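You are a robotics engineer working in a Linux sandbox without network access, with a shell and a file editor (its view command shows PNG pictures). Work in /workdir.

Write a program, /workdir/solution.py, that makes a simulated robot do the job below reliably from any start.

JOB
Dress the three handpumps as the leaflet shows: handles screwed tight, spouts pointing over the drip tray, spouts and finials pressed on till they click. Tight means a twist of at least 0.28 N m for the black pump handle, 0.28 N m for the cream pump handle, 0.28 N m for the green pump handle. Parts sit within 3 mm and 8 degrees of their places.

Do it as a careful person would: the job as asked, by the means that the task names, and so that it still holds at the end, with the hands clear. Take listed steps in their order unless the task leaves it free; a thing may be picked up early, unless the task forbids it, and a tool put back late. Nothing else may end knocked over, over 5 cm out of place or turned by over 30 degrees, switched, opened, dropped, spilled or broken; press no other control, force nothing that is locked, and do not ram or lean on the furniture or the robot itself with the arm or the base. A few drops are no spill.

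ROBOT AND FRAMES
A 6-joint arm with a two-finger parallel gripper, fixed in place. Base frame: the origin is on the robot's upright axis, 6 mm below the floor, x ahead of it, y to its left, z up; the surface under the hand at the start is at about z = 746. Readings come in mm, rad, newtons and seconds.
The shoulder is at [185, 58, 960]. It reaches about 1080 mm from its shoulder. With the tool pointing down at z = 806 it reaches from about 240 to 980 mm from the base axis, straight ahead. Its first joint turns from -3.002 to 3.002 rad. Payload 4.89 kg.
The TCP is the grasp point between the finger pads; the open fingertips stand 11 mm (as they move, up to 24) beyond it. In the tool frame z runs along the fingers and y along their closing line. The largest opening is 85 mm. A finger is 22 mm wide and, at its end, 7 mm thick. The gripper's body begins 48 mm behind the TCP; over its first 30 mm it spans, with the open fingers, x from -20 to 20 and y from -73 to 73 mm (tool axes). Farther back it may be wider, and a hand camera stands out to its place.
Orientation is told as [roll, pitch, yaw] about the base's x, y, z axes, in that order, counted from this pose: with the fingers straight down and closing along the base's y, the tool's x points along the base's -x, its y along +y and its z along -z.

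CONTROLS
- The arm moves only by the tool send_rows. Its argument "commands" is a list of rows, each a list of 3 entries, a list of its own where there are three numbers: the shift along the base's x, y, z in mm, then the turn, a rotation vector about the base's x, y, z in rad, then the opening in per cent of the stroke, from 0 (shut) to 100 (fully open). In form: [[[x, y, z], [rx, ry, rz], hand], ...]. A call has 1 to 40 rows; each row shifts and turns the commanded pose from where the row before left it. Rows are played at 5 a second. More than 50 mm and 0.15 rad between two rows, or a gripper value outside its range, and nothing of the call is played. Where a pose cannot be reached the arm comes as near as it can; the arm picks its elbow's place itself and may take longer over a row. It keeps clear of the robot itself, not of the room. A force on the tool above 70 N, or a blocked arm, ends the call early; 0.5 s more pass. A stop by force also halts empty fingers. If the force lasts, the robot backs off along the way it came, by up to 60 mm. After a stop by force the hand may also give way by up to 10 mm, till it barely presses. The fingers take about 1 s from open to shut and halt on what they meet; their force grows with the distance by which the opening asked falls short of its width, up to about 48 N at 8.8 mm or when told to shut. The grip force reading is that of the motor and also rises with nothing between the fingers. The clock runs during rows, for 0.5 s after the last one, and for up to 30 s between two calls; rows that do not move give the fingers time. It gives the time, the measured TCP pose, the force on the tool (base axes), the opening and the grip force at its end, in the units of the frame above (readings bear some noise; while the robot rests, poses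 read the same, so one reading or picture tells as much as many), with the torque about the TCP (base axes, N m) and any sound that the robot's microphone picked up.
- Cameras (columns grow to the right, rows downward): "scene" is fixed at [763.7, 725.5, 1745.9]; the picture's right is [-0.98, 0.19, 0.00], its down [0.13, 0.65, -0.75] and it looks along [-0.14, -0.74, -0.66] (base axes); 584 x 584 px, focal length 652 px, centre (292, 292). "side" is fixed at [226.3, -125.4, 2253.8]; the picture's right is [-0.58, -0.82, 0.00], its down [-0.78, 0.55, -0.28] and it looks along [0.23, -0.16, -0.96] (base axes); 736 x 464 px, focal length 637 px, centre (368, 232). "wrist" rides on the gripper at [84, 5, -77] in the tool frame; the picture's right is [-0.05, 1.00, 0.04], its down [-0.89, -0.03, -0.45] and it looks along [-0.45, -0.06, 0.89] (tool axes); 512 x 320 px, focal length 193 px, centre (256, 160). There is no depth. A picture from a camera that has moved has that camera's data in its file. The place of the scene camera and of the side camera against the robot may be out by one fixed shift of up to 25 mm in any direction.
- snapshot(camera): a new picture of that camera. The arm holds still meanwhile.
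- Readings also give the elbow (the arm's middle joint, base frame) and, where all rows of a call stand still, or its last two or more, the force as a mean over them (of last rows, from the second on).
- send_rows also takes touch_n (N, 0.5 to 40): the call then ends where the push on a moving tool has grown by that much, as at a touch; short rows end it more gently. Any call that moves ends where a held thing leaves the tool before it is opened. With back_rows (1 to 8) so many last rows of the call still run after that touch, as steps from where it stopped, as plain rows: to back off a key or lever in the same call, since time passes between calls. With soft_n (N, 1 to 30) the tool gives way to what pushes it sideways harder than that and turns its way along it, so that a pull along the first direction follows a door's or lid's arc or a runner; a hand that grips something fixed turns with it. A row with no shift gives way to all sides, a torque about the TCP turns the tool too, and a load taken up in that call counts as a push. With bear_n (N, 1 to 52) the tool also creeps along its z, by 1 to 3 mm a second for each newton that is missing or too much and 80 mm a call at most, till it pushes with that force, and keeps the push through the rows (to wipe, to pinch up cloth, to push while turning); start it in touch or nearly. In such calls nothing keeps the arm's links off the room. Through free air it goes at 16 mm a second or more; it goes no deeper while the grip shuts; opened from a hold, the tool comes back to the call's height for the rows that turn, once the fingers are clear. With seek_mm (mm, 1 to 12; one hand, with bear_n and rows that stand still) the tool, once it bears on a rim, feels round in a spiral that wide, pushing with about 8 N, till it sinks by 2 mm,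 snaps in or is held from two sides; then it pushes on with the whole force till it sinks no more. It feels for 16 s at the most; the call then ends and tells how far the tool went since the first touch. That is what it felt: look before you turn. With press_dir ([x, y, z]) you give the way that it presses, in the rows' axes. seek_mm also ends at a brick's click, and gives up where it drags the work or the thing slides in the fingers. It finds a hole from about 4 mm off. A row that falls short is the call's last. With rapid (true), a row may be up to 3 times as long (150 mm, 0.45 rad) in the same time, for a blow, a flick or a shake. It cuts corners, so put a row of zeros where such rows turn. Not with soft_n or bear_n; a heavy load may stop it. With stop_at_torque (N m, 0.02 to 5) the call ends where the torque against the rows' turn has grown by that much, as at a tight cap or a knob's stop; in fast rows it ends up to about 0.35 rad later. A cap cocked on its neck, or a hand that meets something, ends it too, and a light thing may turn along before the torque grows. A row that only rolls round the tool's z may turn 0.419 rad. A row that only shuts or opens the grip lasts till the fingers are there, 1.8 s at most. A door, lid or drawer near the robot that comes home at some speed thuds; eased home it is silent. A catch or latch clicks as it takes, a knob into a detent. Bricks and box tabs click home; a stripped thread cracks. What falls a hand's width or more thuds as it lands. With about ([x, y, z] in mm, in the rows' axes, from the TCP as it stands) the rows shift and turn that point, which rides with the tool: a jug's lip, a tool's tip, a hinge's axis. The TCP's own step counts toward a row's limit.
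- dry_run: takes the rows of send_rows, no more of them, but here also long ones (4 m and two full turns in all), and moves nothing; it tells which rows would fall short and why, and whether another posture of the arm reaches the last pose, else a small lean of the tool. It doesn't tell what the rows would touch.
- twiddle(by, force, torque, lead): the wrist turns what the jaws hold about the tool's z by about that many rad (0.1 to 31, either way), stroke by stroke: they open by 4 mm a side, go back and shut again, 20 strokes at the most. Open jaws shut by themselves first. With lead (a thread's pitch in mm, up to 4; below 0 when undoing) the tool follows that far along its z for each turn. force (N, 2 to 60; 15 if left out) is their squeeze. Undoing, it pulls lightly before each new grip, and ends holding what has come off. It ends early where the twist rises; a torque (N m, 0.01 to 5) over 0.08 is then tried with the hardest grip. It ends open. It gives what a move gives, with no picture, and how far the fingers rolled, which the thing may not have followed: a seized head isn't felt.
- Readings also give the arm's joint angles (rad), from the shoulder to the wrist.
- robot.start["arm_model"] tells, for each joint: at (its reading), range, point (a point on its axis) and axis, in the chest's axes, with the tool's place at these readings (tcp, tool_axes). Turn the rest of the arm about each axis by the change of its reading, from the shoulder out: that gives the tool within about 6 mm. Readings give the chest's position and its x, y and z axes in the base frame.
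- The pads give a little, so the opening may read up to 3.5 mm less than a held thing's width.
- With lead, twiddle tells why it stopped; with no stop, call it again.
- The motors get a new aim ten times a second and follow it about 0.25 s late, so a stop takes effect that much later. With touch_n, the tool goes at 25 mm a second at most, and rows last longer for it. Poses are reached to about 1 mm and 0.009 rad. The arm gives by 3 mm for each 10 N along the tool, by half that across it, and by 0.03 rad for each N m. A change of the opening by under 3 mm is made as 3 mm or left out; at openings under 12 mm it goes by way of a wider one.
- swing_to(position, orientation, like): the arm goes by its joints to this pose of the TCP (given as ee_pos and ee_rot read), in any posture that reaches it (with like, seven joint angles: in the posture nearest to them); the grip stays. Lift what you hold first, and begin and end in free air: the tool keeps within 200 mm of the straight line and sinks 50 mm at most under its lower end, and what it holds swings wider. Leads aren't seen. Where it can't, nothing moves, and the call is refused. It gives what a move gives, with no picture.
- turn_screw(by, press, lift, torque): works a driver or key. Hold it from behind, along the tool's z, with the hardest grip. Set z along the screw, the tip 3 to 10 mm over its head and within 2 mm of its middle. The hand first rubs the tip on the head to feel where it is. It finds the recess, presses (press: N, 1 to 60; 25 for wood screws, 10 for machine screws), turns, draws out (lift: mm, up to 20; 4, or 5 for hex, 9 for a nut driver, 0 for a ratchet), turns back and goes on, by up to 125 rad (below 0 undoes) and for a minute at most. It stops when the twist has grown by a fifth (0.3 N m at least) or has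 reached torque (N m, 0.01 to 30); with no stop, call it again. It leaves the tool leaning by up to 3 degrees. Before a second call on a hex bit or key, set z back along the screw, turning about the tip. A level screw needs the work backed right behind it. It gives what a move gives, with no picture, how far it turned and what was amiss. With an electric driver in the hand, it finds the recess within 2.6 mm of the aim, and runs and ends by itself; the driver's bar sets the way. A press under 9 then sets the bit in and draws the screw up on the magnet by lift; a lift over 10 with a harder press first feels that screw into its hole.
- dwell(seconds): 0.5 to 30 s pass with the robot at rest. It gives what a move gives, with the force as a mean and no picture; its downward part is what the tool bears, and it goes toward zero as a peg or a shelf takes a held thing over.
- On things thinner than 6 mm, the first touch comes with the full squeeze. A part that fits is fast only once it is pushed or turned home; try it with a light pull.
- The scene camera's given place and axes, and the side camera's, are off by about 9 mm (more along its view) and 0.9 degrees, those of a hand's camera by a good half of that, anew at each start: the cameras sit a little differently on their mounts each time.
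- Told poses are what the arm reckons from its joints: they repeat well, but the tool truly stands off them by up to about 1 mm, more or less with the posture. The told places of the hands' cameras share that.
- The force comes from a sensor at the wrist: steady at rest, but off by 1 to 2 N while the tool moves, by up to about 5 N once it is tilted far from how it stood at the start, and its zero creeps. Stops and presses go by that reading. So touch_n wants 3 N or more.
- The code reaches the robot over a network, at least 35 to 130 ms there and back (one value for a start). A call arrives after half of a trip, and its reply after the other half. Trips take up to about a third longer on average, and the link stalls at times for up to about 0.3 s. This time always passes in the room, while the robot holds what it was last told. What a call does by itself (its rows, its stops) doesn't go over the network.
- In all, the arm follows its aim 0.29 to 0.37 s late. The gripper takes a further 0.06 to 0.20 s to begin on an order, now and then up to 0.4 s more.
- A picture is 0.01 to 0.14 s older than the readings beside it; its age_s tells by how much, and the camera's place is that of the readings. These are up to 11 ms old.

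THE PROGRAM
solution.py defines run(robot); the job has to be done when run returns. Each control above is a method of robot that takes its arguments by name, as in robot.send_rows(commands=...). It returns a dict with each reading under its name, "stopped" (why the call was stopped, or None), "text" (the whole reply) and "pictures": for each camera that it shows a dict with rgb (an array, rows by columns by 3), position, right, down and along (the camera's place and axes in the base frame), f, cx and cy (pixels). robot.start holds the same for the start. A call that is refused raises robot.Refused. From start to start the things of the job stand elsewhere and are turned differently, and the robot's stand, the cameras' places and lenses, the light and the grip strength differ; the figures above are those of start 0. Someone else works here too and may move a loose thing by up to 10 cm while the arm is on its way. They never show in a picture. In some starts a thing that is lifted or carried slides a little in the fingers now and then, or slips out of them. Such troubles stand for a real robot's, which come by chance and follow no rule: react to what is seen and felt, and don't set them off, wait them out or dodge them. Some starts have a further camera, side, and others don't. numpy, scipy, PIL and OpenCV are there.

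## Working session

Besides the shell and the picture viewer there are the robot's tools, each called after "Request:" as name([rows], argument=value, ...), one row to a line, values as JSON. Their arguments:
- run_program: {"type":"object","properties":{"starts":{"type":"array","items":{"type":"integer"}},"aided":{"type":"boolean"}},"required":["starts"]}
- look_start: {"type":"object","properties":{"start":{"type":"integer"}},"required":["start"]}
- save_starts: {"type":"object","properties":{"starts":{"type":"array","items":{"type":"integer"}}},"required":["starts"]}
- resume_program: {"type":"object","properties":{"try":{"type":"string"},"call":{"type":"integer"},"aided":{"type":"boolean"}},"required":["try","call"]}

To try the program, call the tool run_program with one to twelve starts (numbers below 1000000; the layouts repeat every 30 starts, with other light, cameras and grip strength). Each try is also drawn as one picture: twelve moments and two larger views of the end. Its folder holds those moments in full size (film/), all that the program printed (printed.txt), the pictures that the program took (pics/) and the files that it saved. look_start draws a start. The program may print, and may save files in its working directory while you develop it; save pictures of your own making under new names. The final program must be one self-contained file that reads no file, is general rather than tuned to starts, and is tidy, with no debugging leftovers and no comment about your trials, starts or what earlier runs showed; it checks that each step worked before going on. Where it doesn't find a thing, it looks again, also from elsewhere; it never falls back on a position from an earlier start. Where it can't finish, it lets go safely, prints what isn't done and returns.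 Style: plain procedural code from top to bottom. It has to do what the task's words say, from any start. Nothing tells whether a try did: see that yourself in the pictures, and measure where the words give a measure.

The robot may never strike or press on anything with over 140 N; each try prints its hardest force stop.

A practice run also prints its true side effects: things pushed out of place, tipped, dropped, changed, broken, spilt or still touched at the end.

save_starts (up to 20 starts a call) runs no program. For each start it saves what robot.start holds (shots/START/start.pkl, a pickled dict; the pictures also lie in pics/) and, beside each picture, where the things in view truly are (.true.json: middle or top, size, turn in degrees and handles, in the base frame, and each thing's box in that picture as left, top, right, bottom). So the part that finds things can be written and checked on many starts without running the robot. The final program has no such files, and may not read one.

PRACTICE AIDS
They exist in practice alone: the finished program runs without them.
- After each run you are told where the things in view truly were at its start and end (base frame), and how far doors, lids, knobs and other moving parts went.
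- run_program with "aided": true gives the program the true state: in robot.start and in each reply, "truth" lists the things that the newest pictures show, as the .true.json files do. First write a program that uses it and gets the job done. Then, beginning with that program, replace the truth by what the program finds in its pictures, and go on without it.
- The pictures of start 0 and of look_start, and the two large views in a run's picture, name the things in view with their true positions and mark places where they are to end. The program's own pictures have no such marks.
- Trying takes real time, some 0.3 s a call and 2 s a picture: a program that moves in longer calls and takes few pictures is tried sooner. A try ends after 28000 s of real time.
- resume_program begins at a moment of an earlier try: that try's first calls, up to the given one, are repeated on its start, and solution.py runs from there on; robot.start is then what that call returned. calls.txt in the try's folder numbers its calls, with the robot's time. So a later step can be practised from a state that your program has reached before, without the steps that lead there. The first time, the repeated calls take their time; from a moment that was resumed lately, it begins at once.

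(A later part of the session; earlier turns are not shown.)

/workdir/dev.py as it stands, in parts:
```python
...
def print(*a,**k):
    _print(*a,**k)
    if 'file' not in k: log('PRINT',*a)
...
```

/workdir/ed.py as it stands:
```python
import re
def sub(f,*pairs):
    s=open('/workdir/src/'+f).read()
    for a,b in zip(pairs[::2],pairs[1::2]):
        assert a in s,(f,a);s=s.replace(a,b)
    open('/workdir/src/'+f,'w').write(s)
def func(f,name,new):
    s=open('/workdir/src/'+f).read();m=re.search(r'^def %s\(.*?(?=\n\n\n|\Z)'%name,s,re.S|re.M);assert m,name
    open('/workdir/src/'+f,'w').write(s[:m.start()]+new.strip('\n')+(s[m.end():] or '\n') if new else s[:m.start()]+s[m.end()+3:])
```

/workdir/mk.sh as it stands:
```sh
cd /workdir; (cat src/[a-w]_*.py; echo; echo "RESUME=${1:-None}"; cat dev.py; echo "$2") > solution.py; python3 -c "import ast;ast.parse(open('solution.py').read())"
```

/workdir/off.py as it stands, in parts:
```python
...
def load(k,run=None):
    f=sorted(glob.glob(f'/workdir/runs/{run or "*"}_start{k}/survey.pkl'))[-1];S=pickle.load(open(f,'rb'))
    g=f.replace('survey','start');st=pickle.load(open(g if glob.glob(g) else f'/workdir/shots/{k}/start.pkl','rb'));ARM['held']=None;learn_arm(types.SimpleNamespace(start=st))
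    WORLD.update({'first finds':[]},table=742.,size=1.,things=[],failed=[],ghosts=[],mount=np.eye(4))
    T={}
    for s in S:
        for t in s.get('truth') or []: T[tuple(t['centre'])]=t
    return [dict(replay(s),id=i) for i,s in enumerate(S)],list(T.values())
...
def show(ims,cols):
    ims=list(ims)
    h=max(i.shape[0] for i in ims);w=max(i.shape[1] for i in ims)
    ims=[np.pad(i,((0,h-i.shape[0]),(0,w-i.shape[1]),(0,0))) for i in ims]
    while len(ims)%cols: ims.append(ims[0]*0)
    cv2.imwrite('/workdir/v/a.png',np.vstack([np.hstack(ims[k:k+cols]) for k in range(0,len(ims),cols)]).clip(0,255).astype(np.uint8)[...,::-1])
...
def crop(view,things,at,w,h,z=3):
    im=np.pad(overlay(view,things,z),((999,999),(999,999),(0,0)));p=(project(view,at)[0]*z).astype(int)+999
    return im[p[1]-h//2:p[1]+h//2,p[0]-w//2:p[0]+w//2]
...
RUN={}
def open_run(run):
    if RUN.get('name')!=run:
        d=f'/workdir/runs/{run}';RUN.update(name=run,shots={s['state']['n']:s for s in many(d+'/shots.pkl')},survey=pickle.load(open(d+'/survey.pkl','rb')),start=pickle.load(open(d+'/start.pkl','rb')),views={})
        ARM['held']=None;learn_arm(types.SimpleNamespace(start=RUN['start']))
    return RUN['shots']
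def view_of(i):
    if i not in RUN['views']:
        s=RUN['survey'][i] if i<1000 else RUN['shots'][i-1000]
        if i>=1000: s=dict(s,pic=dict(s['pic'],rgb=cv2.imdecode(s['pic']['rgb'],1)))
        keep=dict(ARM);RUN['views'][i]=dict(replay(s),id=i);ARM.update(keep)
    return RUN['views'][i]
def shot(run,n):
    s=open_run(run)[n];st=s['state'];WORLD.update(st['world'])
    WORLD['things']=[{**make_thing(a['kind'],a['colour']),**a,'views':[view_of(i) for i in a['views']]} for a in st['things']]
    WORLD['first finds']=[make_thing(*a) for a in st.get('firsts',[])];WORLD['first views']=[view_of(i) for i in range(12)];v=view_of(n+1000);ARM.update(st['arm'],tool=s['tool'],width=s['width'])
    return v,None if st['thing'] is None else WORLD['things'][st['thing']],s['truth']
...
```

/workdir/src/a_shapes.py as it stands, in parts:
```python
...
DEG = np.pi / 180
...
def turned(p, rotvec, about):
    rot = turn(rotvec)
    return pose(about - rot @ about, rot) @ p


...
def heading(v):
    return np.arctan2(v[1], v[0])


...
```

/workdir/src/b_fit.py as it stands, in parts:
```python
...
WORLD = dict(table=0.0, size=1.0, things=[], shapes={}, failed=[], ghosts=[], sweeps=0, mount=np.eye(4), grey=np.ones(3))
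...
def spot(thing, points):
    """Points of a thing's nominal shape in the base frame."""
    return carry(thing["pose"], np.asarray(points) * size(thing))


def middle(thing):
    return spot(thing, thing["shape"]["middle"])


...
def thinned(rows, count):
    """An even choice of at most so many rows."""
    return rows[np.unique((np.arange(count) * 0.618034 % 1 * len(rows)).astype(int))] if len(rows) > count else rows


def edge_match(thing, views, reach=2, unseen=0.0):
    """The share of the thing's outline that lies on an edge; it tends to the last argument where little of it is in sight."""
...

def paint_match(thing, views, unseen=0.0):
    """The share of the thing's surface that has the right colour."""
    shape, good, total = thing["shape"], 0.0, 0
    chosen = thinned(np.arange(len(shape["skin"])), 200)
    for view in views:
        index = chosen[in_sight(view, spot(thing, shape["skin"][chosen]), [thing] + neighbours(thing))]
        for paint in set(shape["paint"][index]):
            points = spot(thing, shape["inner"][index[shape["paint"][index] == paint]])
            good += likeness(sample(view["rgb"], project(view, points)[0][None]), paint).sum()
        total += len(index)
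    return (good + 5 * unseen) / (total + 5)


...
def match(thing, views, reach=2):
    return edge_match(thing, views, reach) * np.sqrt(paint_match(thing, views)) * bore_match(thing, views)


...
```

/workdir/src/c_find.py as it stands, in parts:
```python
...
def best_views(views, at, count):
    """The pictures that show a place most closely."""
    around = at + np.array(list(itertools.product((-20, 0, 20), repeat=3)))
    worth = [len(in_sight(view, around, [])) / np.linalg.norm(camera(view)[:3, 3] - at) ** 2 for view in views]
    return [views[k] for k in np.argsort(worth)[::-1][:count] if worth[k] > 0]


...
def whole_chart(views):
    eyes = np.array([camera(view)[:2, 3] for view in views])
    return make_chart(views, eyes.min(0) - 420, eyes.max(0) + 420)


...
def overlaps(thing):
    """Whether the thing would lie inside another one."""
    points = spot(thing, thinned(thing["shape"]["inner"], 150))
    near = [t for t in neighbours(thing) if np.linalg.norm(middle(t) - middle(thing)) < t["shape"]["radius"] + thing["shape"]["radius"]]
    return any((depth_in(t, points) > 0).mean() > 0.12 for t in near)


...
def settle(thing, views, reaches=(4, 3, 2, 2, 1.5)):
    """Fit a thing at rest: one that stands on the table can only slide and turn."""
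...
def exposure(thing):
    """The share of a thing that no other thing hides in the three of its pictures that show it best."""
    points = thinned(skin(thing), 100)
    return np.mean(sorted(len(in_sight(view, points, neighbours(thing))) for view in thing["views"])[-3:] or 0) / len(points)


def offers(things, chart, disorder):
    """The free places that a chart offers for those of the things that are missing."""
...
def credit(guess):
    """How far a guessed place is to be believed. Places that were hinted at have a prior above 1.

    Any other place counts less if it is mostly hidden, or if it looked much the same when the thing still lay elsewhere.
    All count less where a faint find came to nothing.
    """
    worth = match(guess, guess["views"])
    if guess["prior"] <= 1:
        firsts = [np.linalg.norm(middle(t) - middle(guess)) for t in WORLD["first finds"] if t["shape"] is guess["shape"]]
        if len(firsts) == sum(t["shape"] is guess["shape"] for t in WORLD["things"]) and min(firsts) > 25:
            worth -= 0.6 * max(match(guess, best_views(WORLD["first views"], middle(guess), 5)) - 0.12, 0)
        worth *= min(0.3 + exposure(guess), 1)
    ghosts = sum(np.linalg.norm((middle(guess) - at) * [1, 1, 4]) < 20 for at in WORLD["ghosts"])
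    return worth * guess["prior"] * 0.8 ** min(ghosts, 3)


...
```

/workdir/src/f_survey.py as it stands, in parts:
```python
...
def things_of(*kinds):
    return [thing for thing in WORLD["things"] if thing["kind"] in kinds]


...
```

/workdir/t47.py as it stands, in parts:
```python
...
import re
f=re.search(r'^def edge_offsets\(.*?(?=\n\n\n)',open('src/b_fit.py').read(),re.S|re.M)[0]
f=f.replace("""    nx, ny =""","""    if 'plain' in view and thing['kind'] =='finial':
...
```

View /workdir/v/a.png

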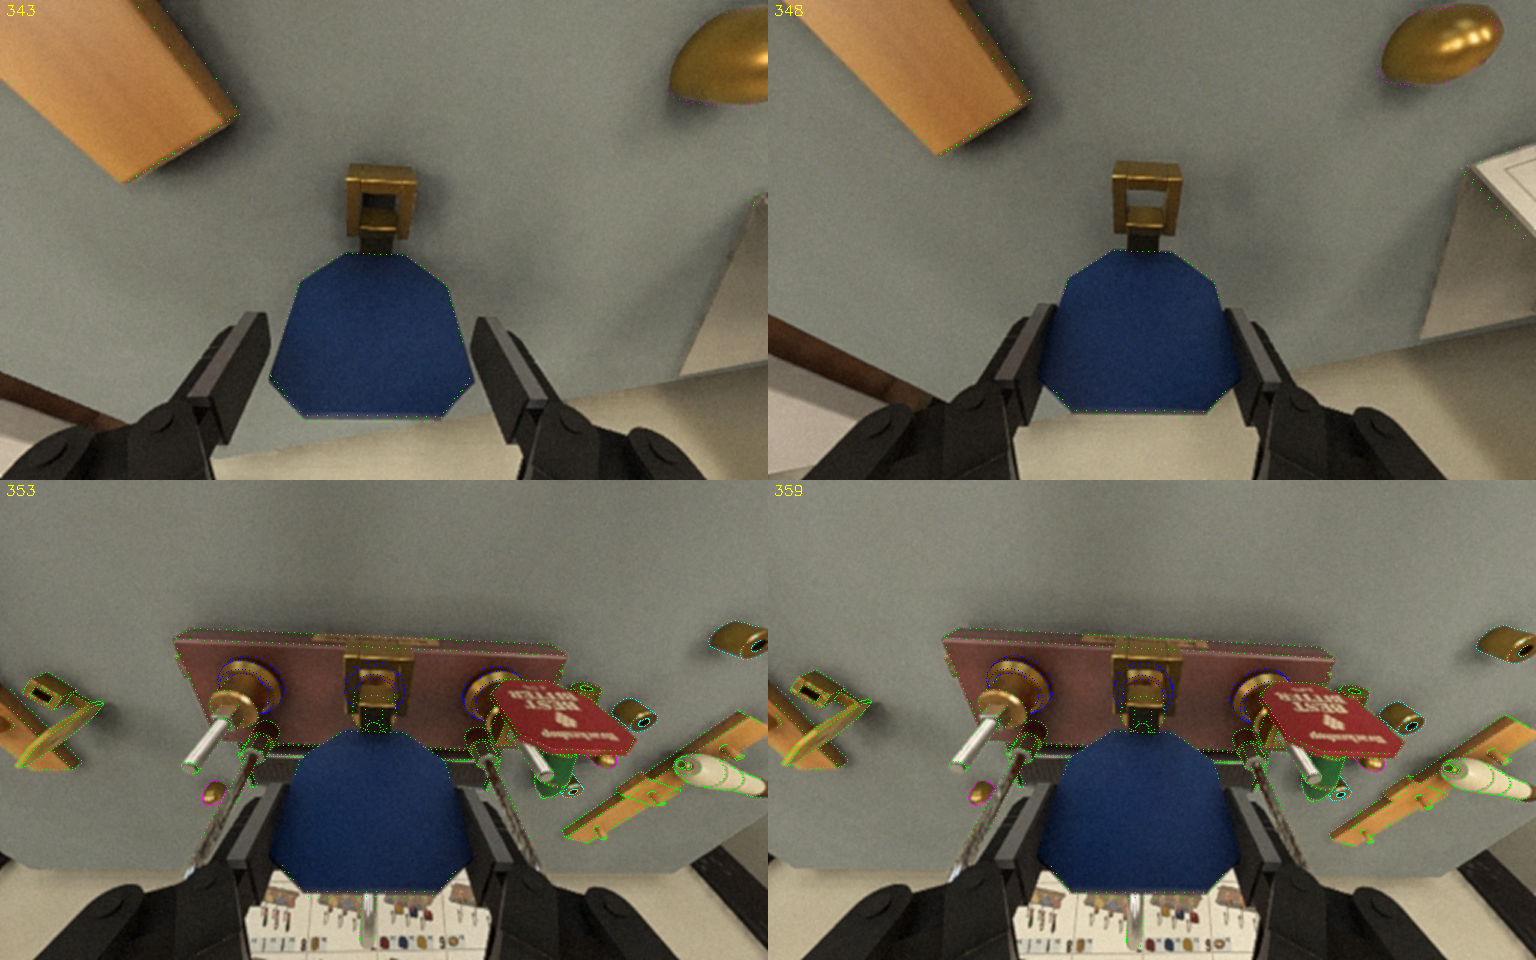

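```bash
cd /workdir && export OMP_NUM_THREADS=1 OPENBLAS_NUM_THREADS=1 && cat > t49.py <<'E'
from off import *
run='043_start104';S=open_run(run);shot(run,min(S))
V=[view_of(i) for i in range(len(RUN['survey']))]
t=[t for t in things_of('clip') if t['colour']=='blue'][0];print(t['score'],middle(t),heading(t['pose'][:3,0])/DEG)
old=dict(t);t['pose']=None;WORLD['first finds']=[]
G=offers([t],whole_chart(V[:12]),0)+[dict(old,prior=1,pose=turned(old['pose'],Z*np.pi,spot(old,(0,-35.5,0))))]
for g in G:
    m=middle(g),heading(g['pose'][:3,0])/DEG
    settle(g,best_views(V,middle(g),6));print(m,middle(g),'%.0f'%(heading(g['pose'][:3,0])/DEG),'%.2f %.2f %.2f %.2f'%(credit(g),edge_match(g,g['views']),paint_match(g,g['views']),exposure(g)),overlaps(g))
show([crop(v,[g],middle(g),300,300,4) for v in g['views']],3)
E
python3 t49.py
```

```text
0.5497400475555847 [ 493.52 -829.86  778.37] -156.85360968849795
(array([ 473.15, -785.25,  778.37]), np.float64(21.078177222070913)) [ 474.44 -782.97  778.37] 22 0.55 0.60 0.84 1.00 False
(array([ 455.15, -791.25,  778.37]), np.float64(35.130295939300616)) [ 459.75 -791.89  778.37] 39 0.16 0.19 0.74 1.00 False
(array([ 491.15, -833.25,  778.37]), np.float64(-163.27033454368956)) [ 493.52 -829.86  778.37] -157 0.55 0.58 0.90 1.00 False
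(array([ 488.15, -779.25,  778.37]), np.float64(28.10423743445941)) [ 474.72 -782.88  778.37] 22 0.54 0.59 0.84 1.00 False
(array([ 482.15, -764.25,  778.37]), np.float64(112.41694973783764)) [ 481.57 -765.49  778.37] 110 0.19 0.28 0.45 1.00 False
(array([ 473.86, -783.87,  778.37]), np.float64(23.146390311502042)) [ 474.43 -782.96  778.37] 22 0.55 0.60 0.84 1.00 False
```

View /workdir/v/a.png

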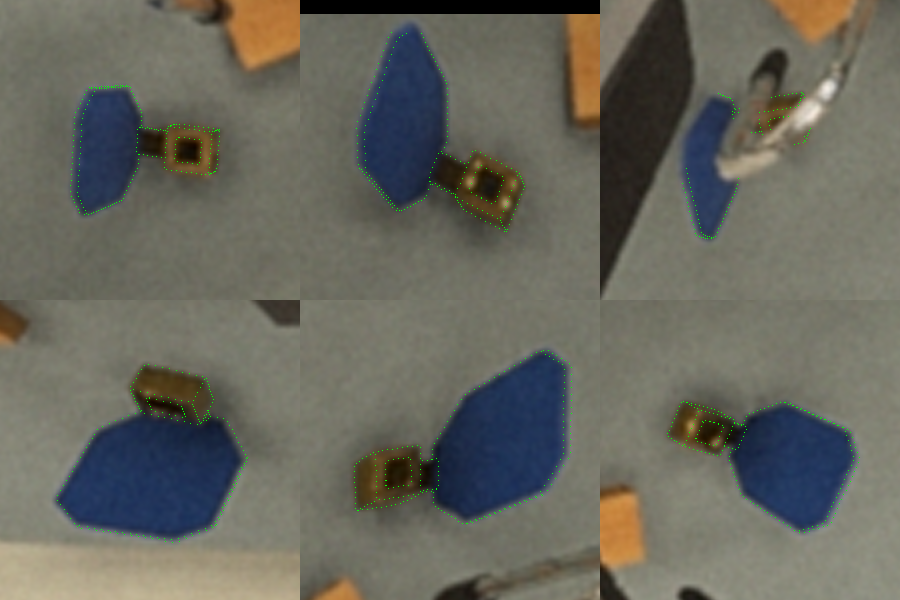

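```bash
cd /workdir && export OMP_NUM_THREADS=1 OPENBLAS_NUM_THREADS=1 && cat > e9.py <<'E'
from ed import *
sub('b_fit.py','''def paint_match(thing, views, unseen=0.0):
    """The share of the thing's surface that has the right colour."""''','''def paint_match(thing, views, unseen=0.0, without=""):
    """The share of the thing's surface that has the right colour; one paint may be left out."""''',
'''    chosen = thinned(np.arange(len(shape["skin"])), 200)
    for view in views:
        index = chosen[''','''    chosen = thinned(np.flatnonzero(shape["paint"] != without), 200)
    for view in views:
        index = chosen[''')
sub('c_find.py','''    All count less where a faint find came to nothing.
    """
    worth = match(guess, guess["views"])
''','''    All count less where a faint find came to nothing; so does a clip whose ring, which tells which way it faces, is not seen.
    """
    worth = match(guess, guess["views"])
    if guess["kind"] == "clip":
        worth *= min(0.75 + 0.5 * paint_match(guess, guess["views"], without=guess["colour"]), 1)
''')
E
PYTHONPATH=. python3 e9.py; python3 t49.py; cat > t50.py <<'E'
from off import *
for d in sorted(sum((glob.glob('runs/'+a+'/shots.pkl') for a in sys.argv[1:]),[])):
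    run=d.split('/')[1];S=open_run(run);shot(run,min(S));V=[view_of(i) for i in range(len(RUN['survey']))];WORLD['first finds']=[];line=run
    for t in things_of('clip'):
        if t['pose'] is None: continue
        old=dict(t,prior=1);t['pose']=None;G=[old,dict(old,pose=turned(old['pose'],Z*np.pi,spot(old,(0,-35.5,0))))]
        for g in G: settle(g,best_views(V,middle(g),6))
        line+=' | %.2f %.2f ring %.2f %.2f'%(*map(credit,G),*[paint_match(g,g['views'],without=g['colour']) for g in G]);t['pose']=old['pose']
    print(line)
E
python3 t50.py '04[0-3]*' '038*'
```

```text
0.5497400475555847 [ 493.52 -829.86  778.37] -156.85360968849795
(array([ 473.15, -785.25,  778.37]), np.float64(21.078177222070913)) [ 474.44 -782.97  778.37] 22 0.55 0.60 0.84 1.00 False
(array([ 455.15, -791.25,  778.37]), np.float64(35.130295939300616)) [ 459.75 -791.89  778.37] 39 0.15 0.19 0.74 1.00 False
(array([ 491.15, -833.25,  778.37]), np.float64(-163.27033454368956)) [ 493.52 -829.86  778.37] -157 0.47 0.58 0.90 1.00 False
(array([ 488.15, -779.25,  778.37]), np.float64(28.10423743445941)) [ 474.72 -782.88  778.37] 22 0.54 0.59 0.84 1.00 False
(array([ 482.15, -764.25,  778.37]), np.float64(112.41694973783764)) [ 481.57 -765.49  778.37] 110 0.19 0.28 0.45 1.00 False
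(array([ 473.86, -783.87,  778.37]), np.float64(23.146390311502042)) [ 474.43 -782.96  778.37] 22 0.55 0.60 0.84 1.00 False
038_start58 | 0.41 0.17 ring 0.75 0.21 | 0.48 0.21 ring 0.63 0.17 | 0.50 0.24 ring 0.47 0.20
038_start65 | 0.52 0.22 ring 0.73 0.22 | 0.47 0.17 ring 0.73 0.19 | 0.55 0.34 ring 0.80 0.24
038_start67 | 0.57 0.25 ring 0.74 0.18 | 0.59 0.24 ring 0.75 0.19 | 0.62 0.25 ring 0.68 0.18
038_start68 | 0.44 0.17 ring 0.58 0.18 | 0.54 0.24 ring 0.65 0.19 | 0.54 0.24 ring 0.60 0.20
038_start69 | 0.55 0.21 ring 0.73 0.20 | 0.56 0.26 ring 0.71 0.22 | 0.58 0.25 ring 0.74 0.23
038_start73 | 0.63 0.45 ring 0.69 0.21 | 0.57 0.23 ring 0.74 0.18 | 0.59 0.30 ring 0.72 0.27
038_start74 | 0.55 0.23 ring 0.64 0.20 | 0.59 0.50 ring 0.62 0.21 | 0.57 0.23 ring 0.73 0.20
038_start75 | 0.50 0.20 ring 0.75 0.18 | 0.50 0.21 ring 0.55 0.21 | 0.54 0.28 ring 0.75 0.20
040_start68 | 0.44 0.17 ring 0.58 0.18 | 0.54 0.24 ring 0.66 0.19 | 0.53 0.24 ring 0.60 0.20
040_start76 | 0.60 0.35 ring 0.73 0.23 | 0.58 0.20 ring 0.61 0.19 | 0.61 0.31 ring 0.80 0.20
040_start77 | 0.38 0.16 ring 0.58 0.23 | 0.38 0.16 ring 0.63 0.17 | 0.42 0.16 ring 0.72 0.18
040_start79 | 0.56 0.34 ring 0.70 0.22 | 0.56 0.26 ring 0.71 0.18 | 0.58 0.23 ring 0.58 0.22
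040_start81 | 0.44 0.21 ring 0.74 0.19 | 0.52 0.22 ring 0.68 0.18 | 0.52 0.22 ring 0.74 0.21
040_start84 | 0.53 0.44 ring 0.74 0.48 | 0.49 0.16 ring 0.66 0.17 | 0.56 0.26 ring 0.76 0.22
040_start85 | 0.49 0.25 ring 0.66 0.24 | 0.50 0.23 ring 0.63 0.22 | 0.55 0.38 ring 0.78 0.25
040_start86 | 0.38 0.14 ring 0.50 0.20 | 0.43 0.19 ring 0.56 0.19 | 0.50 0.21 ring 0.78 0.20
041_start79 | 0.58 0.34 ring 0.71 0.22 | 0.56 0.26 ring 0.72 0.18 | 0.57 0.23 ring 0.58 0.22
041_start81 | 0.57 0.29 ring 0.79 0.19 | 0.61 0.27 ring 0.72 0.18 | 0.59 0.25 ring 0.77 0.20
041_start85 | 0.47 0.23 ring 0.63 0.24 | 0.49 0.23 ring 0.57 0.22 | 0.54 0.40 ring 0.75 0.20
041_start86 | 0.39 0.14 ring 0.49 0.20 | 0.43 0.19 ring 0.57 0.19 | 0.51 0.21 ring 0.79 0.21
041_start87 | 0.40 0.16 ring 0.73 0.20 | 0.40 0.17 ring 0.63 0.19 | 0.52 0.36 ring 0.77 0.26
041_start88 | 0.50 0.19 ring 0.80 0.20 | 0.59 0.25 ring 0.71 0.18 | 0.61 0.24 ring 0.70 0.20
041_start89 | 0.52 0.27 ring 0.73 0.20 | 0.54 0.21 ring 0.69 0.18 | 0.56 0.24 ring 0.58 0.21
041_start90 | 0.51 0.18 ring 0.69 0.20 | 0.55 0.28 ring 0.68 0.18 | 0.54 0.27 ring 0.77 0.23
042_start87 | 0.41 0.19 ring 0.72 0.21 | 0.39 0.17 ring 0.62 0.19 | 0.51 0.36 ring 0.74 0.25
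042_start89 | 0.53 0.27 ring 0.75 0.20 | 0.54 0.21 ring 0.70 0.18 | 0.55 0.24 ring 0.56 0.21
042_start91 | 0.49 0.20 ring 0.68 0.20 | 0.47 0.18 ring 0.64 0.19 | 0.56 0.40 ring 0.77 0.28
042_start92 | 0.44 0.20 ring 0.71 0.23 | 0.44 0.22 ring 0.68 0.20 | 0.47 0.21 ring 0.61 0.24
042_start93 | 0.42 0.16 ring 0.66 0.19 | 0.54 0.53 ring 0.62 0.25 | 0.51 0.31 ring 0.72 0.19
042_start94 | 0.52 0.34 ring 0.63 0.35 | 0.58 0.25 ring 0.74 0.19 | 0.54 0.28 ring 0.75 0.22
042_start95 | 0.52 0.23 ring 0.65 0.20 | 0.49 0.15 ring 0.73 0.18 | 0.58 0.39 ring 0.80 0.22
042_start96 | 0.47 0.17 ring 0.70 0.17 | 0.60 0.44 ring 0.68 0.18 | 0.56 0.23 ring 0.68 0.21
043_start100 | 0.34 0.12 ring 0.68 0.21 | 0.39 0.17 ring 0.57 0.21 | 0.43 0.21 ring 0.58 0.23
043_start101 | 0.48 0.18 ring 0.68 0.19 | 0.52 0.25 ring 0.81 0.26 | 0.58 0.24 ring 0.61 0.20
043_start102 | 0.43 0.20 ring 0.77 0.19 | 0.47 0.18 ring 0.51 0.18 | 0.56 0.23 ring 0.56 0.18
043_start103 | 0.49 0.36 ring 0.64 0.24 | 0.46 0.17 ring 0.72 0.18 | 0.48 0.24 ring 0.71 0.29
043_start104 | 0.48 0.22 ring 0.60 0.20 | 0.47 0.55 ring 0.21 0.57 | 0.50 0.21 ring 0.73 0.21
043_start97 | 0.49 0.23 ring 0.74 0.19 | 0.53 0.24 ring 0.69 0.20 | 0.50 0.20 ring 0.63 0.17
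043_start98 | 0.52 0.18 ring 0.63 0.18 | 0.63 0.29 ring 0.78 0.34 | 0.63 0.28 ring 0.69 0.20
043_start99 | 0.53 0.20 ring 0.70 0.21 | 0.53 0.23 ring 0.72 0.23 | 0.57 0.23 ring 0.74 0.23
```

```bash
cd /workdir && sed -i 's/min(0.75 + 0.5 \* paint_match(guess/min(0.5 + paint_match(guess/' src/c_find.py && grep -n "0.5 + paint" src/c_find.py && mkdir -p bak/13 && cp src/* bak/13/ && sh mk.sh None "DROP.update(finial=2,ferrule=1,clip=1)"
```

```text
236:        worth *= min(0.5 + paint_match(guess, guess["views"], without=guess["colour"]), 1)
```

Request:
run_program(starts=[105,106,107,108,109,110,111,112], aided=true)

```text
start 105: the program ran to its end; ended at 1978 s after 815 calls; force stops 0; side effects: none; picture: runs/046_start105/film.png
truly, at the start (base frame, mm): drip tray middle [267.0, -408.0, 750.0], turned -108.0 degrees; drip grid middle [240.0, -694.0, 754.0], turned -47.0 degrees; pillar collar middle [487.0, -257.0, 747.0], turned 158.0 degrees; red pump clip middle [411.0, -839.0, 777.0], turned -58.0 degrees; handle ferrule middle [458.0, -42.0, 753.0], turned 45.0 degrees; pillar collar middle [774.0, -130.0, 747.0], turned -37.0 degrees; blue pump clip middle [78.0, -574.0, 777.0], turned 59.0 degrees; handle ferrule middle [645.0, -37.0, 753.0], turned 63.0 degrees; pillar collar middle [677.0, -379.0, 747.0], turned -3.0 degrees; yellow pump clip middle [24.0, -951.0, 777.0], turned -78.0 degrees; handle ferrule middle [657.0, -446.0, 753.0], turned -170.0 degrees; black pump handle middle [580.0, -418.0, 768.0], turned 159.0 degrees; brass finial middle [765.0, -485.0, 754.0], turned -102.0 degrees; swan neck spout middle [30.0, -692.0, 842.0], turned -121.0 degrees; cream pump handle middle [663.0, -178.0, 770.0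], turned 117.0 degrees; brass finial middle [490.0, -177.0, 754.0], turned -27.0 degrees
truly, at the end (base frame, mm): drip tray middle [486.0, -566.0, 756.0], turned -131.0 degrees; drip grid middle [486.0, -565.0, 765.0], turned 49.0 degrees; pillar collar middle [465.0, -395.0, 778.0], turned 177.0 degrees; red pump clip middle [455.0, -387.0, 856.0], turned -131.0 degrees; handle ferrule middle [466.0, -395.0, 848.0], turned -101.0 degrees; pillar collar middle [389.0, -483.0, 778.0], turned 12.0 degrees; blue pump clip middle [380.0, -474.0, 856.0], turned -131.0 degrees; handle ferrule middle [390.0, -483.0, 848.0], turned 108.0 degrees; pillar collar middle [315.0, -570.0, 778.0], turned -74.0 degrees; yellow pump clip middle [304.0, -561.0, 856.0], turned -131.0 degrees; handle ferrule middle [315.0, -570.0, 848.0], turned -31.0 degrees; black pump handle middle [465.0, -395.0, 949.0], turned -73.0 degrees; brass finial middle [390.0, -482.0, 1040.0], turned 53.0 degrees; swan neck spout middle [532.0, -454.0, 860.0], turned -131.0 degrees; cream pump handle middle [390.0, -482.0, 949.0], turned -62.0 degrees; brass finial middle [465.0, -395.0, 1040.0], turned 128.0 degrees
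Trouble: INJECTED drop of red clip 57 mm 17 deg.
Trouble: INJECTED drop of ferrule 39 mm 1 deg.
Trouble: INJECTED drop of finial 48 mm 1 deg.
Trouble: INJECTED drop of finial 44 mm 22 deg.
Trouble: the finial is not where it was.
The three pumps are dressed.
plinth [ 389.5 -482.5  738.7] yaw -130.9 s 1.048 real 2392

start 106: the program ran to its end; ended at 3704 s after 1486 calls; force stops 0; side effects: none; picture: runs/046_start106/film.png
truly, at the start (base frame, mm): drip tray middle [383.0, -348.0, 758.0], turned -141.0 degrees; drip grid middle [339.0, -626.0, 762.0], turned -58.0 degrees; pillar collar middle [496.0, -167.0, 755.0], turned 103.0 degrees; red pump clip middle [113.0, -810.0, 783.0], turned 10.0 degrees; handle ferrule middle [760.0, 39.0, 761.0], turned -168.0 degrees; pillar collar middle [772.0, -370.0, 755.0], turned 130.0 degrees; blue pump clip middle [217.0, -376.0, 783.0], turned 131.0 degrees; handle ferrule middle [678.0, -31.0, 761.0], turned 130.0 degrees; pillar collar middle [1002.0, -131.0, 755.0], turned 101.0 degrees; yellow pump clip middle [55.0, -721.0, 783.0], turned -9.0 degrees; handle ferrule middle [574.0, -244.0, 761.0], turned -175.0 degrees; black pump handle middle [745.0, -326.0, 764.0], turned 134.0 degrees; brass finial middle [675.0, -245.0, 762.0], turned 44.0 degrees; swan neck spout middle [232.0, -605.0, 843.0], turned -148.0 degrees; cream pump handle middle [727.0, -40.0, 764.0], turned -4.0 degrees; brass finial middle [621.0, -526.0, 762.0], turned -67.0 degrees
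truly, at the end (base frame, mm): drip tray middle [581.0, -495.0, 764.0], turned 42.0 degrees; drip grid middle [580.0, -494.0, 772.0], turned 42.0 degrees; pillar collar middle [581.0, -337.0, 784.0], turned 115.0 degrees; red pump clip middle [573.0, -328.0, 856.0], turned -138.0 degrees; handle ferrule middle [751.0, 29.0, 759.0], turned 94.0 degrees; pillar collar middle [423.0, -479.0, 784.0], turned 113.0 degrees; blue pump clip middle [495.0, -399.0, 856.0], turned -138.0 degrees; handle ferrule middle [581.0, -336.0, 849.0], turned 79.0 degrees; pillar collar middle [502.0, -407.0, 784.0], turned 52.0 degrees; yellow pump clip middle [416.0, -471.0, 856.0], turned -138.0 degrees; handle ferrule middle [503.0, -408.0, 849.0], turned 20.0 degrees; black pump handle middle [746.0, -325.0, 764.0], turned 134.0 degrees; brass finial middle [675.0, -245.0, 762.0], turned 44.0 degrees; swan neck spout middle [637.0, -397.0, 860.0], turned -137.0 degrees; cream pump handle middle [723.0, -40.0, 764.0], turned 2.0 degrees; brass finial middle [659.0, -159.0, 759.0], turned 45.0 degrees
Trouble: INJECTED drop of finial 61 mm 13 deg.
Trouble: the hand met something on its way down to the finial.
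Trouble: INJECTED drop of finial 66 mm 16 deg.
Trouble: the tray is not where it was.
Trouble: the tray did not go into its seat.
Trouble: the tray did not go into its seat.
Trouble: the tray did not go into its seat.
Trouble: INJECTED drop of red clip 48 mm 26 deg.
Trouble: INJECTED drop of ferrule 31 mm 13 deg.
Trouble: no such part lies where the hand can take it.
Trouble: no such part lies where the hand can take it.
Trouble: no such part lies where the hand can take it.
Trouble: no such part lies where the hand can take it.
Trouble: no such part lies where the hand can take it.
Trouble: no such part lies where the hand can take it.
Trouble: no such part lies where the hand can take it.
Trouble: no such part lies where the hand can take it.
Trouble: no such part lies where the hand can take it.
Trouble: no such part lies where the hand can take it.
Trouble: no such part lies where the hand can take it.
Trouble: no such part lies where the hand can take it.
Trouble: no such part lies where the hand can take it.
Trouble: no such part lies where the hand can take it.
Not done: ferrule, black handle, cream handle, green handle, finial, finial, finial.
plinth [ 502.5 -408.   747.8] yaw -137.8 s 0.969 real 3647

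start 107: the program ran to its end; ended at 2464 s after 865 calls; force stops 0; side effects: pull clip0 on the floor; picture: runs/046_start107/film.png
truly, at the start (base frame, mm): drip tray middle [265.0, -418.0, 749.0], turned -139.0 degrees; drip grid middle [246.0, -667.0, 753.0], turned -38.0 degrees; pillar collar middle [692.0, -476.0, 746.0], turned -45.0 degrees; red pump clip middle [52.0, -583.0, 775.0], turned -165.0 degrees; handle ferrule middle [903.0, -266.0, 752.0], turned 100.0 degrees; pillar collar middle [770.0, -87.0, 746.0], turned -30.0 degrees; blue pump clip middle [155.0, -972.0, 775.0], turned -103.0 degrees; handle ferrule middle [566.0, -360.0, 752.0], turned 16.0 degrees; pillar collar middle [751.0, -387.0, 746.0], turned 27.0 degrees; yellow pump clip middle [172.0, -726.0, 775.0], turned -132.0 degrees; handle ferrule middle [838.0, -396.0, 752.0], turned -27.0 degrees; black pump handle middle [666.0, -133.0, 768.0], turned -10.0 degrees; brass finial middle [537.0, -69.0, 753.0], turned 157.0 degrees; swan neck spout middle [66.0, -765.0, 837.0], turned -138.0 degrees; cream pump handle middle [608.0, -426.0, 762.0], turned 139.0 degrees; brass finial middle [442.0, -229.0, 753.0], turned -123.0 degrees
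truly, at the end (base frame, mm): drip tray middle [506.0, -582.0, 755.0], turned 50.0 degrees; drip grid middle [506.0, -583.0, 763.0], turned -130.0 degrees; pillar collar middle [343.0, -589.0, 776.0], turned -70.0 degrees; red pump clip middle [-476.0, -363.0, 23.0], turned 168.0 degrees; handle ferrule middle [903.0, -266.0, 752.0], turned 100.0 degrees; pillar collar middle [484.0, -422.0, 776.0], turned 123.0 degrees; blue pump clip middle [155.0, -972.0, 775.0], turned -103.0 degrees; handle ferrule middle [566.0, -360.0, 752.0], turned 16.0 degrees; pillar collar middle [414.0, -505.0, 776.0], turned -178.0 degrees; yellow pump clip middle [172.0, -726.0, 775.0], turned -132.0 degrees; handle ferrule middle [838.0, -396.0, 752.0], turned -27.0 degrees; black pump handle middle [150.0, -611.0, 755.0], turned 149.0 degrees; brass finial middle [537.0, -69.0, 753.0], turned 157.0 degrees; swan neck spout middle [549.0, -475.0, 854.0], turned -130.0 degrees; cream pump handle middle [629.0, -264.0, 755.0], turned 29.0 degrees; brass finial middle [442.0, -229.0, 753.0], turned -123.0 degrees
Trouble: the spout slipped out of the fingers.
Trouble: the collar has slid too far in the fingers.
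Trouble: INJECTED drop of red clip 58 mm 19 deg.
Trouble: no such part lies where the hand can take it.
Trouble: no such part lies where the hand can take it.
Trouble: no such part lies where the hand can take it.
Trouble: no such part lies where the hand can take it.
Trouble: no such part lies where the hand can take it.
Trouble: no such part lies where the hand can take it.
Trouble: no such part lies where the hand can take it.
Trouble: no such part lies where the hand can take it.
Trouble: no such part lies where the hand can take it.
Trouble: no such part lies where the hand can take it.
Trouble: no such part lies where the hand can take it.
Trouble: no such part lies where the hand can take it.
Trouble: no such part lies where the hand can take it.
Not done: red clip, blue clip, yellow clip, ferrule, ferrule, ferrule, black handle, cream handle, green handle, finial, finial, finial.
plinth [ 413.4 -504.6  738.5] yaw -130.0 s 0.999 real 3049

start 108: the program ran to its end; ended at 2259 s after 901 calls; force stops 0; side effects: none; picture: runs/046_start108/film.png
truly, at the start (base frame, mm): drip tray middle [432.0, -368.0, 746.0], turned 38.0 degrees; drip grid middle [372.0, -296.0, 749.0], turned -133.0 degrees; pillar collar middle [622.0, -122.0, 743.0], turned -59.0 degrees; red pump clip middle [451.0, -673.0, 770.0], turned -59.0 degrees; handle ferrule middle [689.0, -130.0, 748.0], turned -85.0 degrees; pillar collar middle [788.0, -435.0, 743.0], turned -6.0 degrees; blue pump clip middle [305.0, -522.0, 770.0], turned -126.0 degrees; handle ferrule middle [770.0, -193.0, 748.0], turned -16.0 degrees; pillar collar middle [782.0, -348.0, 743.0], turned -11.0 degrees; yellow pump clip middle [359.0, -845.0, 770.0], turned -100.0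 degrees; handle ferrule middle [664.0, -30.0, 748.0], turned 171.0 degrees; black pump handle middle [690.0, -187.0, 751.0], turned -144.0 degrees; brass finial middle [975.0, -103.0, 749.0], turned 6.0 degrees; swan neck spout middle [133.0, -584.0, 828.0], turned -116.0 degrees; cream pump handle middle [565.0, -80.0, 751.0], turned -17.0 degrees; brass finial middle [896.0, -255.0, 749.0], turned 121.0 degrees
truly, at the end (base frame, mm): drip tray middle [653.0, -475.0, 751.0], turned 44.0 degrees; drip grid middle [654.0, -475.0, 759.0], turned -136.0 degrees; pillar collar middle [575.0, -393.0, 771.0], turned 59.0 degrees; red pump clip middle [641.0, -314.0, 839.0], turned -137.0 degrees; handle ferrule middle [575.0, -393.0, 833.0], turned -172.0 degrees; pillar collar middle [501.0, -465.0, 771.0], turned 134.0 degrees; blue pump clip middle [568.0, -385.0, 839.0], turned -136.0 degrees; handle ferrule middle [649.0, -322.0, 833.0], turned 86.0 degrees; pillar collar middle [649.0, -323.0, 771.0], turned 33.0 degrees; yellow pump clip middle [493.0, -456.0, 839.0], turned -136.0 degrees; handle ferrule middle [501.0, -464.0, 833.0], turned 81.0 degrees; black pump handle middle [649.0, -323.0, 923.0], turned 162.0 degrees; brass finial middle [649.0, -323.0, 1004.0], turned -115.0 degrees; swan neck spout middle [704.0, -380.0, 843.0], turned -136.0 degrees; cream pump handle middle [575.0, -393.0, 923.0], turned -12.0 degrees; brass finial middle [575.0, -393.0, 1004.0], turned -90.0 degrees
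Trouble: INJECTED drop of red clip 40 mm 18 deg.
Trouble: INJECTED drop of ferrule 48 mm 26 deg.
Trouble: the ferrule slipped out of the fingers.
Trouble: the ferrule slipped out of the fingers.
Trouble: the ferrule is not where it was.
Trouble: INJECTED drop of finial 34 mm 13 deg.
Trouble: INJECTED drop of finial 58 mm 26 deg.
The three pumps are dressed.
plinth [ 575.1 -393.   735.5] yaw -136.3 s 0.932 real 2683

start 109: the program did not end by itself; ended at 241 s after 85 calls; force stops 0; side effects: none; picture: runs/046_start109/film.png
truly, at the start (base frame, mm): drip tray middle [461.0, -328.0, 757.0], turned -144.0 degrees; drip grid middle [350.0, -592.0, 761.0], turned -43.0 degrees; pillar collar middle [456.0, -156.0, 754.0], turned -58.0 degrees; red pump clip middle [466.0, -812.0, 784.0], turned 62.0 degrees; handle ferrule middle [917.0, -350.0, 760.0], turned -108.0 degrees; pillar collar middle [603.0, -163.0, 754.0], turned -177.0 degrees; blue pump clip middle [214.0, -624.0, 784.0], turned -65.0 degrees; handle ferrule middle [674.0, -305.0, 760.0], turned -81.0 degrees; pillar collar middle [698.0, -525.0, 754.0], turned -23.0 degrees; yellow pump clip middle [147.0, -565.0, 784.0], turned 147.0 degrees; handle ferrule middle [511.0, -107.0, 760.0], turned -70.0 degrees; black pump handle middle [726.0, -357.0, 769.0], turned -168.0 degrees; brass finial middle [931.0, -297.0, 761.0], turned -130.0 degrees; swan neck spout middle [110.0, -709.0, 850.0], turned -134.0 degrees; cream pump handle middle [769.0, -396.0, 763.0], turned 11.0 degrees; brass finial middle [732.0, -171.0, 761.0], turned -10.0 degrees
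truly, at the end (base frame, mm): drip tray middle [461.0, -328.0, 757.0], turned -144.0 degrees; drip grid middle [350.0, -592.0, 761.0], turned -43.0 degrees; pillar collar middle [456.0, -156.0, 754.0], turned -58.0 degrees; red pump clip middle [466.0, -812.0, 784.0], turned 62.0 degrees; handle ferrule middle [917.0, -350.0, 760.0], turned -108.0 degrees; pillar collar middle [603.0, -163.0, 754.0], turned -177.0 degrees; blue pump clip middle [214.0, -624.0, 784.0], turned -65.0 degrees; handle ferrule middle [692.0, -293.0, 758.0], turned 6.0 degrees; pillar collar middle [698.0, -525.0, 754.0], turned -23.0 degrees; yellow pump clip middle [147.0, -565.0, 784.0], turned 147.0 degrees; handle ferrule middle [511.0, -107.0, 760.0], turned -70.0 degrees; black pump handle middle [735.0, -353.0, 769.0], turned -178.0 degrees; brass finial middle [931.0, -297.0, 761.0], turned -130.0 degrees; swan neck spout middle [110.0, -709.0, 850.0], turned -134.0 degrees; cream pump handle middle [774.0, -395.0, 763.0], turned 4.0 degrees; brass finial middle [732.0, -171.0, 761.0], turned -10.0 degrees
Trouble: INJECTED drop of ferrule 61 mm 13 deg.

start 110: the program ran to its end; ended at 3735 s after 1419 calls; force stops 0; side effects: none; picture: runs/046_start110/film.png
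truly, at the start (base frame, mm): drip tray middle [525.0, -165.0, 742.0], turned -62.0 degrees; drip grid middle [655.0, -416.0, 746.0], turned -13.0 degrees; pillar collar middle [677.0, 173.0, 739.0], turned 38.0 degrees; red pump clip middle [893.0, -483.0, 769.0], turned -17.0 degrees; handle ferrule middle [542.0, 152.0, 745.0], turned 170.0 degrees; pillar collar middle [457.0, 40.0, 739.0], turned -108.0 degrees; blue pump clip middle [542.0, -501.0, 769.0], turned -62.0 degrees; handle ferrule middle [707.0, 26.0, 745.0], turned 122.0 degrees; pillar collar middle [888.0, 305.0, 739.0], turned -57.0 degrees; yellow pump clip middle [642.0, -704.0, 769.0], turned -4.0 degrees; handle ferrule middle [975.0, 147.0, 745.0], turned -63.0 degrees; black pump handle middle [861.0, 58.0, 748.0], turned 39.0 degrees; brass finial middle [578.0, 67.0, 746.0], turned 57.0 degrees; swan neck spout middle [530.0, -602.0, 833.0], turned -88.0 degrees; cream pump handle middle [497.0, 336.0, 748.0], turned -1.0 degrees; brass finial middle [868.0, 120.0, 746.0], turned -63.0 degrees
truly, at the end (base frame, mm): drip tray middle [799.0, -167.0, 748.0], turned 90.0 degrees; drip grid middle [801.0, -168.0, 757.0], turned 90.0 degrees; pillar collar middle [676.0, -168.0, 770.0], turned -49.0 degrees; red pump clip middle [663.0, -55.0, 846.0], turned -90.0 degrees; handle ferrule middle [675.0, -281.0, 839.0], turned 33.0 degrees; pillar collar middle [675.0, -55.0, 770.0], turned 106.0 degrees; blue pump clip middle [664.0, -167.0, 846.0], turned -90.0 degrees; handle ferrule middle [676.0, -168.0, 839.0], turned -129.0 degrees; pillar collar middle [675.0, -281.0, 770.0], turned -149.0 degrees; yellow pump clip middle [663.0, -280.0, 846.0], turned -90.0 degrees; handle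 ferrule middle [675.0, -55.0, 839.0], turned 145.0 degrees; black pump handle middle [676.0, -55.0, 937.0], turned 51.0 degrees; brass finial middle [675.0, -168.0, 1027.0], turned -124.0 degrees; swan neck spout middle [762.0, -280.0, 850.0], turned -90.0 degrees; cream pump handle middle [675.0, -168.0, 937.0], turned -135.0 degrees; brass finial middle [676.0, -55.0, 1027.0], turned -153.0 degrees
Trouble: the tray is not where it was.
Trouble: the spout slipped out of the fingers.
Trouble: the spout is not where it was.
Trouble: the collar slipped out of the fingers.
Trouble: INJECTED drop of red clip 41 mm 0 deg.
Trouble: INJECTED drop of ferrule 51 mm 7 deg.
Trouble: INJECTED drop of finial 39 mm 26 deg.
Trouble: INJECTED drop of finial 56 mm 29 deg.
Trouble: the hand met something on its way down to the finial.
Trouble: the hand met something on its way down to the finial.
Trouble: the finial is not where it was.
Trouble: the finial is not where it was.
Trouble: the finial did not go into its seat.
Trouble: the finial is not where it was put.
Trouble: no such part lies where the hand can take it.
Trouble: no such part lies where the hand can take it.
Trouble: no such part lies where the hand can take it.
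Trouble: no such part lies where the hand can take it.
Trouble: no such part lies where the hand can take it.
Trouble: no such part lies where the hand can take it.
Trouble: no such part lies where the hand can take it.
Trouble: no such part lies where the hand can take it.
Not done: finial.
plinth [ 675.7 -167.9  731.3] yaw -90.2 s 1.026 real 4044

start 111: the program ran to its end; ended at 2176 s after 860 calls; force stops 0; side effects: none; picture: runs/046_start111/film.png
truly, at the start (base frame, mm): drip tray middle [375.0, -245.0, 746.0], turned 57.0 degrees; drip grid middle [417.0, -522.0, 750.0], turned -39.0 degrees; pillar collar middle [583.0, -159.0, 743.0], turned -148.0 degrees; red pump clip middle [419.0, -622.0, 773.0], turned 22.0 degrees; handle ferrule middle [818.0, -334.0, 749.0], turned 76.0 degrees; pillar collar middle [541.0, -64.0, 743.0], turned 32.0 degrees; blue pump clip middle [219.0, -401.0, 773.0], turned -33.0 degrees; handle ferrule middle [612.0, 86.0, 749.0], turned -10.0 degrees; pillar collar middle [814.0, -186.0, 743.0], turned 75.0 degrees; yellow pump clip middle [288.0, -768.0, 773.0], turned -92.0 degrees; handle ferrule middle [588.0, -7.0, 749.0], turned -80.0 degrees; black pump handle middle [945.0, -38.0, 761.0], turned -66.0 degrees; brass finial middle [635.0, -98.0, 750.0], turned -12.0 degrees; swan neck spout middle [198.0, -593.0, 839.0], turned -126.0 degrees; cream pump handle middle [875.0, 38.0, 759.0], turned 133.0 degrees; brass finial middle [802.0, 115.0, 750.0], turned -100.0 degrees
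truly, at the end (base frame, mm): drip tray middle [651.0, -406.0, 752.0], turned 49.0 degrees; drip grid middle [650.0, -406.0, 761.0], turned 49.0 degrees; pillar collar middle [553.0, -322.0, 774.0], turned -175.0 degrees; red pump clip middle [621.0, -225.0, 853.0], turned -131.0 degrees; handle ferrule middle [477.0, -409.0, 845.0], turned 87.0 degrees; pillar collar middle [630.0, -234.0, 774.0], turned 36.0 degrees; blue pump clip middle [545.0, -313.0, 853.0], turned -131.0 degrees; handle ferrule middle [630.0, -234.0, 845.0], turned 110.0 degrees; pillar collar middle [477.0, -409.0, 774.0], turned 124.0 degrees; yellow pump clip middle [467.0, -400.0, 853.0], turned -131.0 degrees; handle ferrule middle [554.0, -321.0, 845.0], turned 149.0 degrees; black pump handle middle [630.0, -233.0, 947.0], turned -106.0 degrees; brass finial middle [554.0, -321.0, 1040.0], turned 142.0 degrees; swan neck spout middle [698.0, -293.0, 857.0], turned -132.0 degrees; cream pump handle middle [554.0, -321.0, 947.0], turned 133.0 degrees; brass finial middle [630.0, -233.0, 1040.0], turned 147.0 degrees
Trouble: the spout did not go into its seat.
Trouble: the spout is not where it was put.
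Trouble: INJECTED drop of red clip 44 mm 17 deg.
Trouble: the red clip is not where it was.
Trouble: INJECTED drop of ferrule 60 mm 19 deg.
Trouble: INJECTED drop of finial 66 mm 12 deg.
Trouble: INJECTED drop of finial 54 mm 11 deg.
The three pumps are dressed.
plinth [ 553.6 -321.1  734.6] yaw -131.2 s 1.061 real 2548

start 112: the program did not end by itself; ended at 1343 s after 509 calls; force stops 0; side effects: none; picture: runs/046_start112/film.png
truly, at the start (base frame, mm): drip tray middle [331.0, -446.0, 744.0], turned -133.0 degrees; drip grid middle [463.0, -626.0, 748.0], turned -47.0 degrees; pillar collar middle [980.0, -36.0, 741.0], turned 29.0 degrees; red pump clip middle [414.0, -926.0, 771.0], turned -43.0 degrees; handle ferrule middle [874.0, -399.0, 747.0], turned -147.0 degrees; pillar collar middle [819.0, -266.0, 741.0], turned -133.0 degrees; blue pump clip middle [252.0, -809.0, 771.0], turned 31.0 degrees; handle ferrule middle [883.0, -348.0, 747.0], turned 179.0 degrees; pillar collar middle [653.0, -166.0, 741.0], turned 178.0 degrees; yellow pump clip middle [414.0, -698.0, 771.0], turned 138.0 degrees; handle ferrule middle [848.0, -500.0, 747.0], turned -57.0 degrees; black pump handle middle [728.0, -57.0, 750.0], turned -115.0 degrees; brass finial middle [958.0, -312.0, 748.0], turned 126.0 degrees; swan neck spout middle [232.0, -658.0, 837.0], turned -126.0 degrees; cream pump handle middle [968.0, -404.0, 750.0], turned -62.0 degrees; brass finial middle [793.0, -39.0, 748.0], turned 81.0 degrees
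truly, at the end (base frame, mm): drip tray middle [718.0, -518.0, 750.0], turned 45.0 degrees; drip grid middle [717.0, -520.0, 759.0], turned -135.0 degrees; pillar collar middle [545.0, -509.0, 773.0], turned -62.0 degrees; red pump clip middle [414.0, -926.0, 771.0], turned -43.0 degrees; handle ferrule middle [874.0, -399.0, 747.0], turned -147.0 degrees; pillar collar middle [709.0, -345.0, 773.0], turned -89.0 degrees; blue pump clip middle [252.0, -809.0, 771.0], turned 31.0 degrees; handle ferrule middle [883.0, -348.0, 747.0], turned 179.0 degrees; pillar collar middle [627.0, -427.0, 773.0], turned -152.0 degrees; yellow pump clip middle [414.0, -698.0, 771.0], turned 138.0 degrees; handle ferrule middle [555.0, -342.0, 745.0], turned 165.0 degrees; black pump handle middle [728.0, -57.0, 750.0], turned -115.0 degrees; brass finial middle [958.0, -312.0, 748.0], turned 126.0 degrees; swan neck spout middle [773.0, -409.0, 855.0], turned -135.0 degrees; cream pump handle middle [541.0, -264.0, 750.0], turned -45.0 degrees; brass finial middle [793.0, -39.0, 748.0], turned 81.0 degrees
Trouble: INJECTED drop of ferrule 66 mm 2 deg.
Trouble: INJECTED drop of finial 45 mm 20 deg.
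Trouble: the finial is not where it was.
Trouble: INJECTED drop of finial 65 mm 5 deg.
Trouble: the tray is not where it was.
Trouble: the grid is not where it was.
Trouble: the red clip is not where it was.
```

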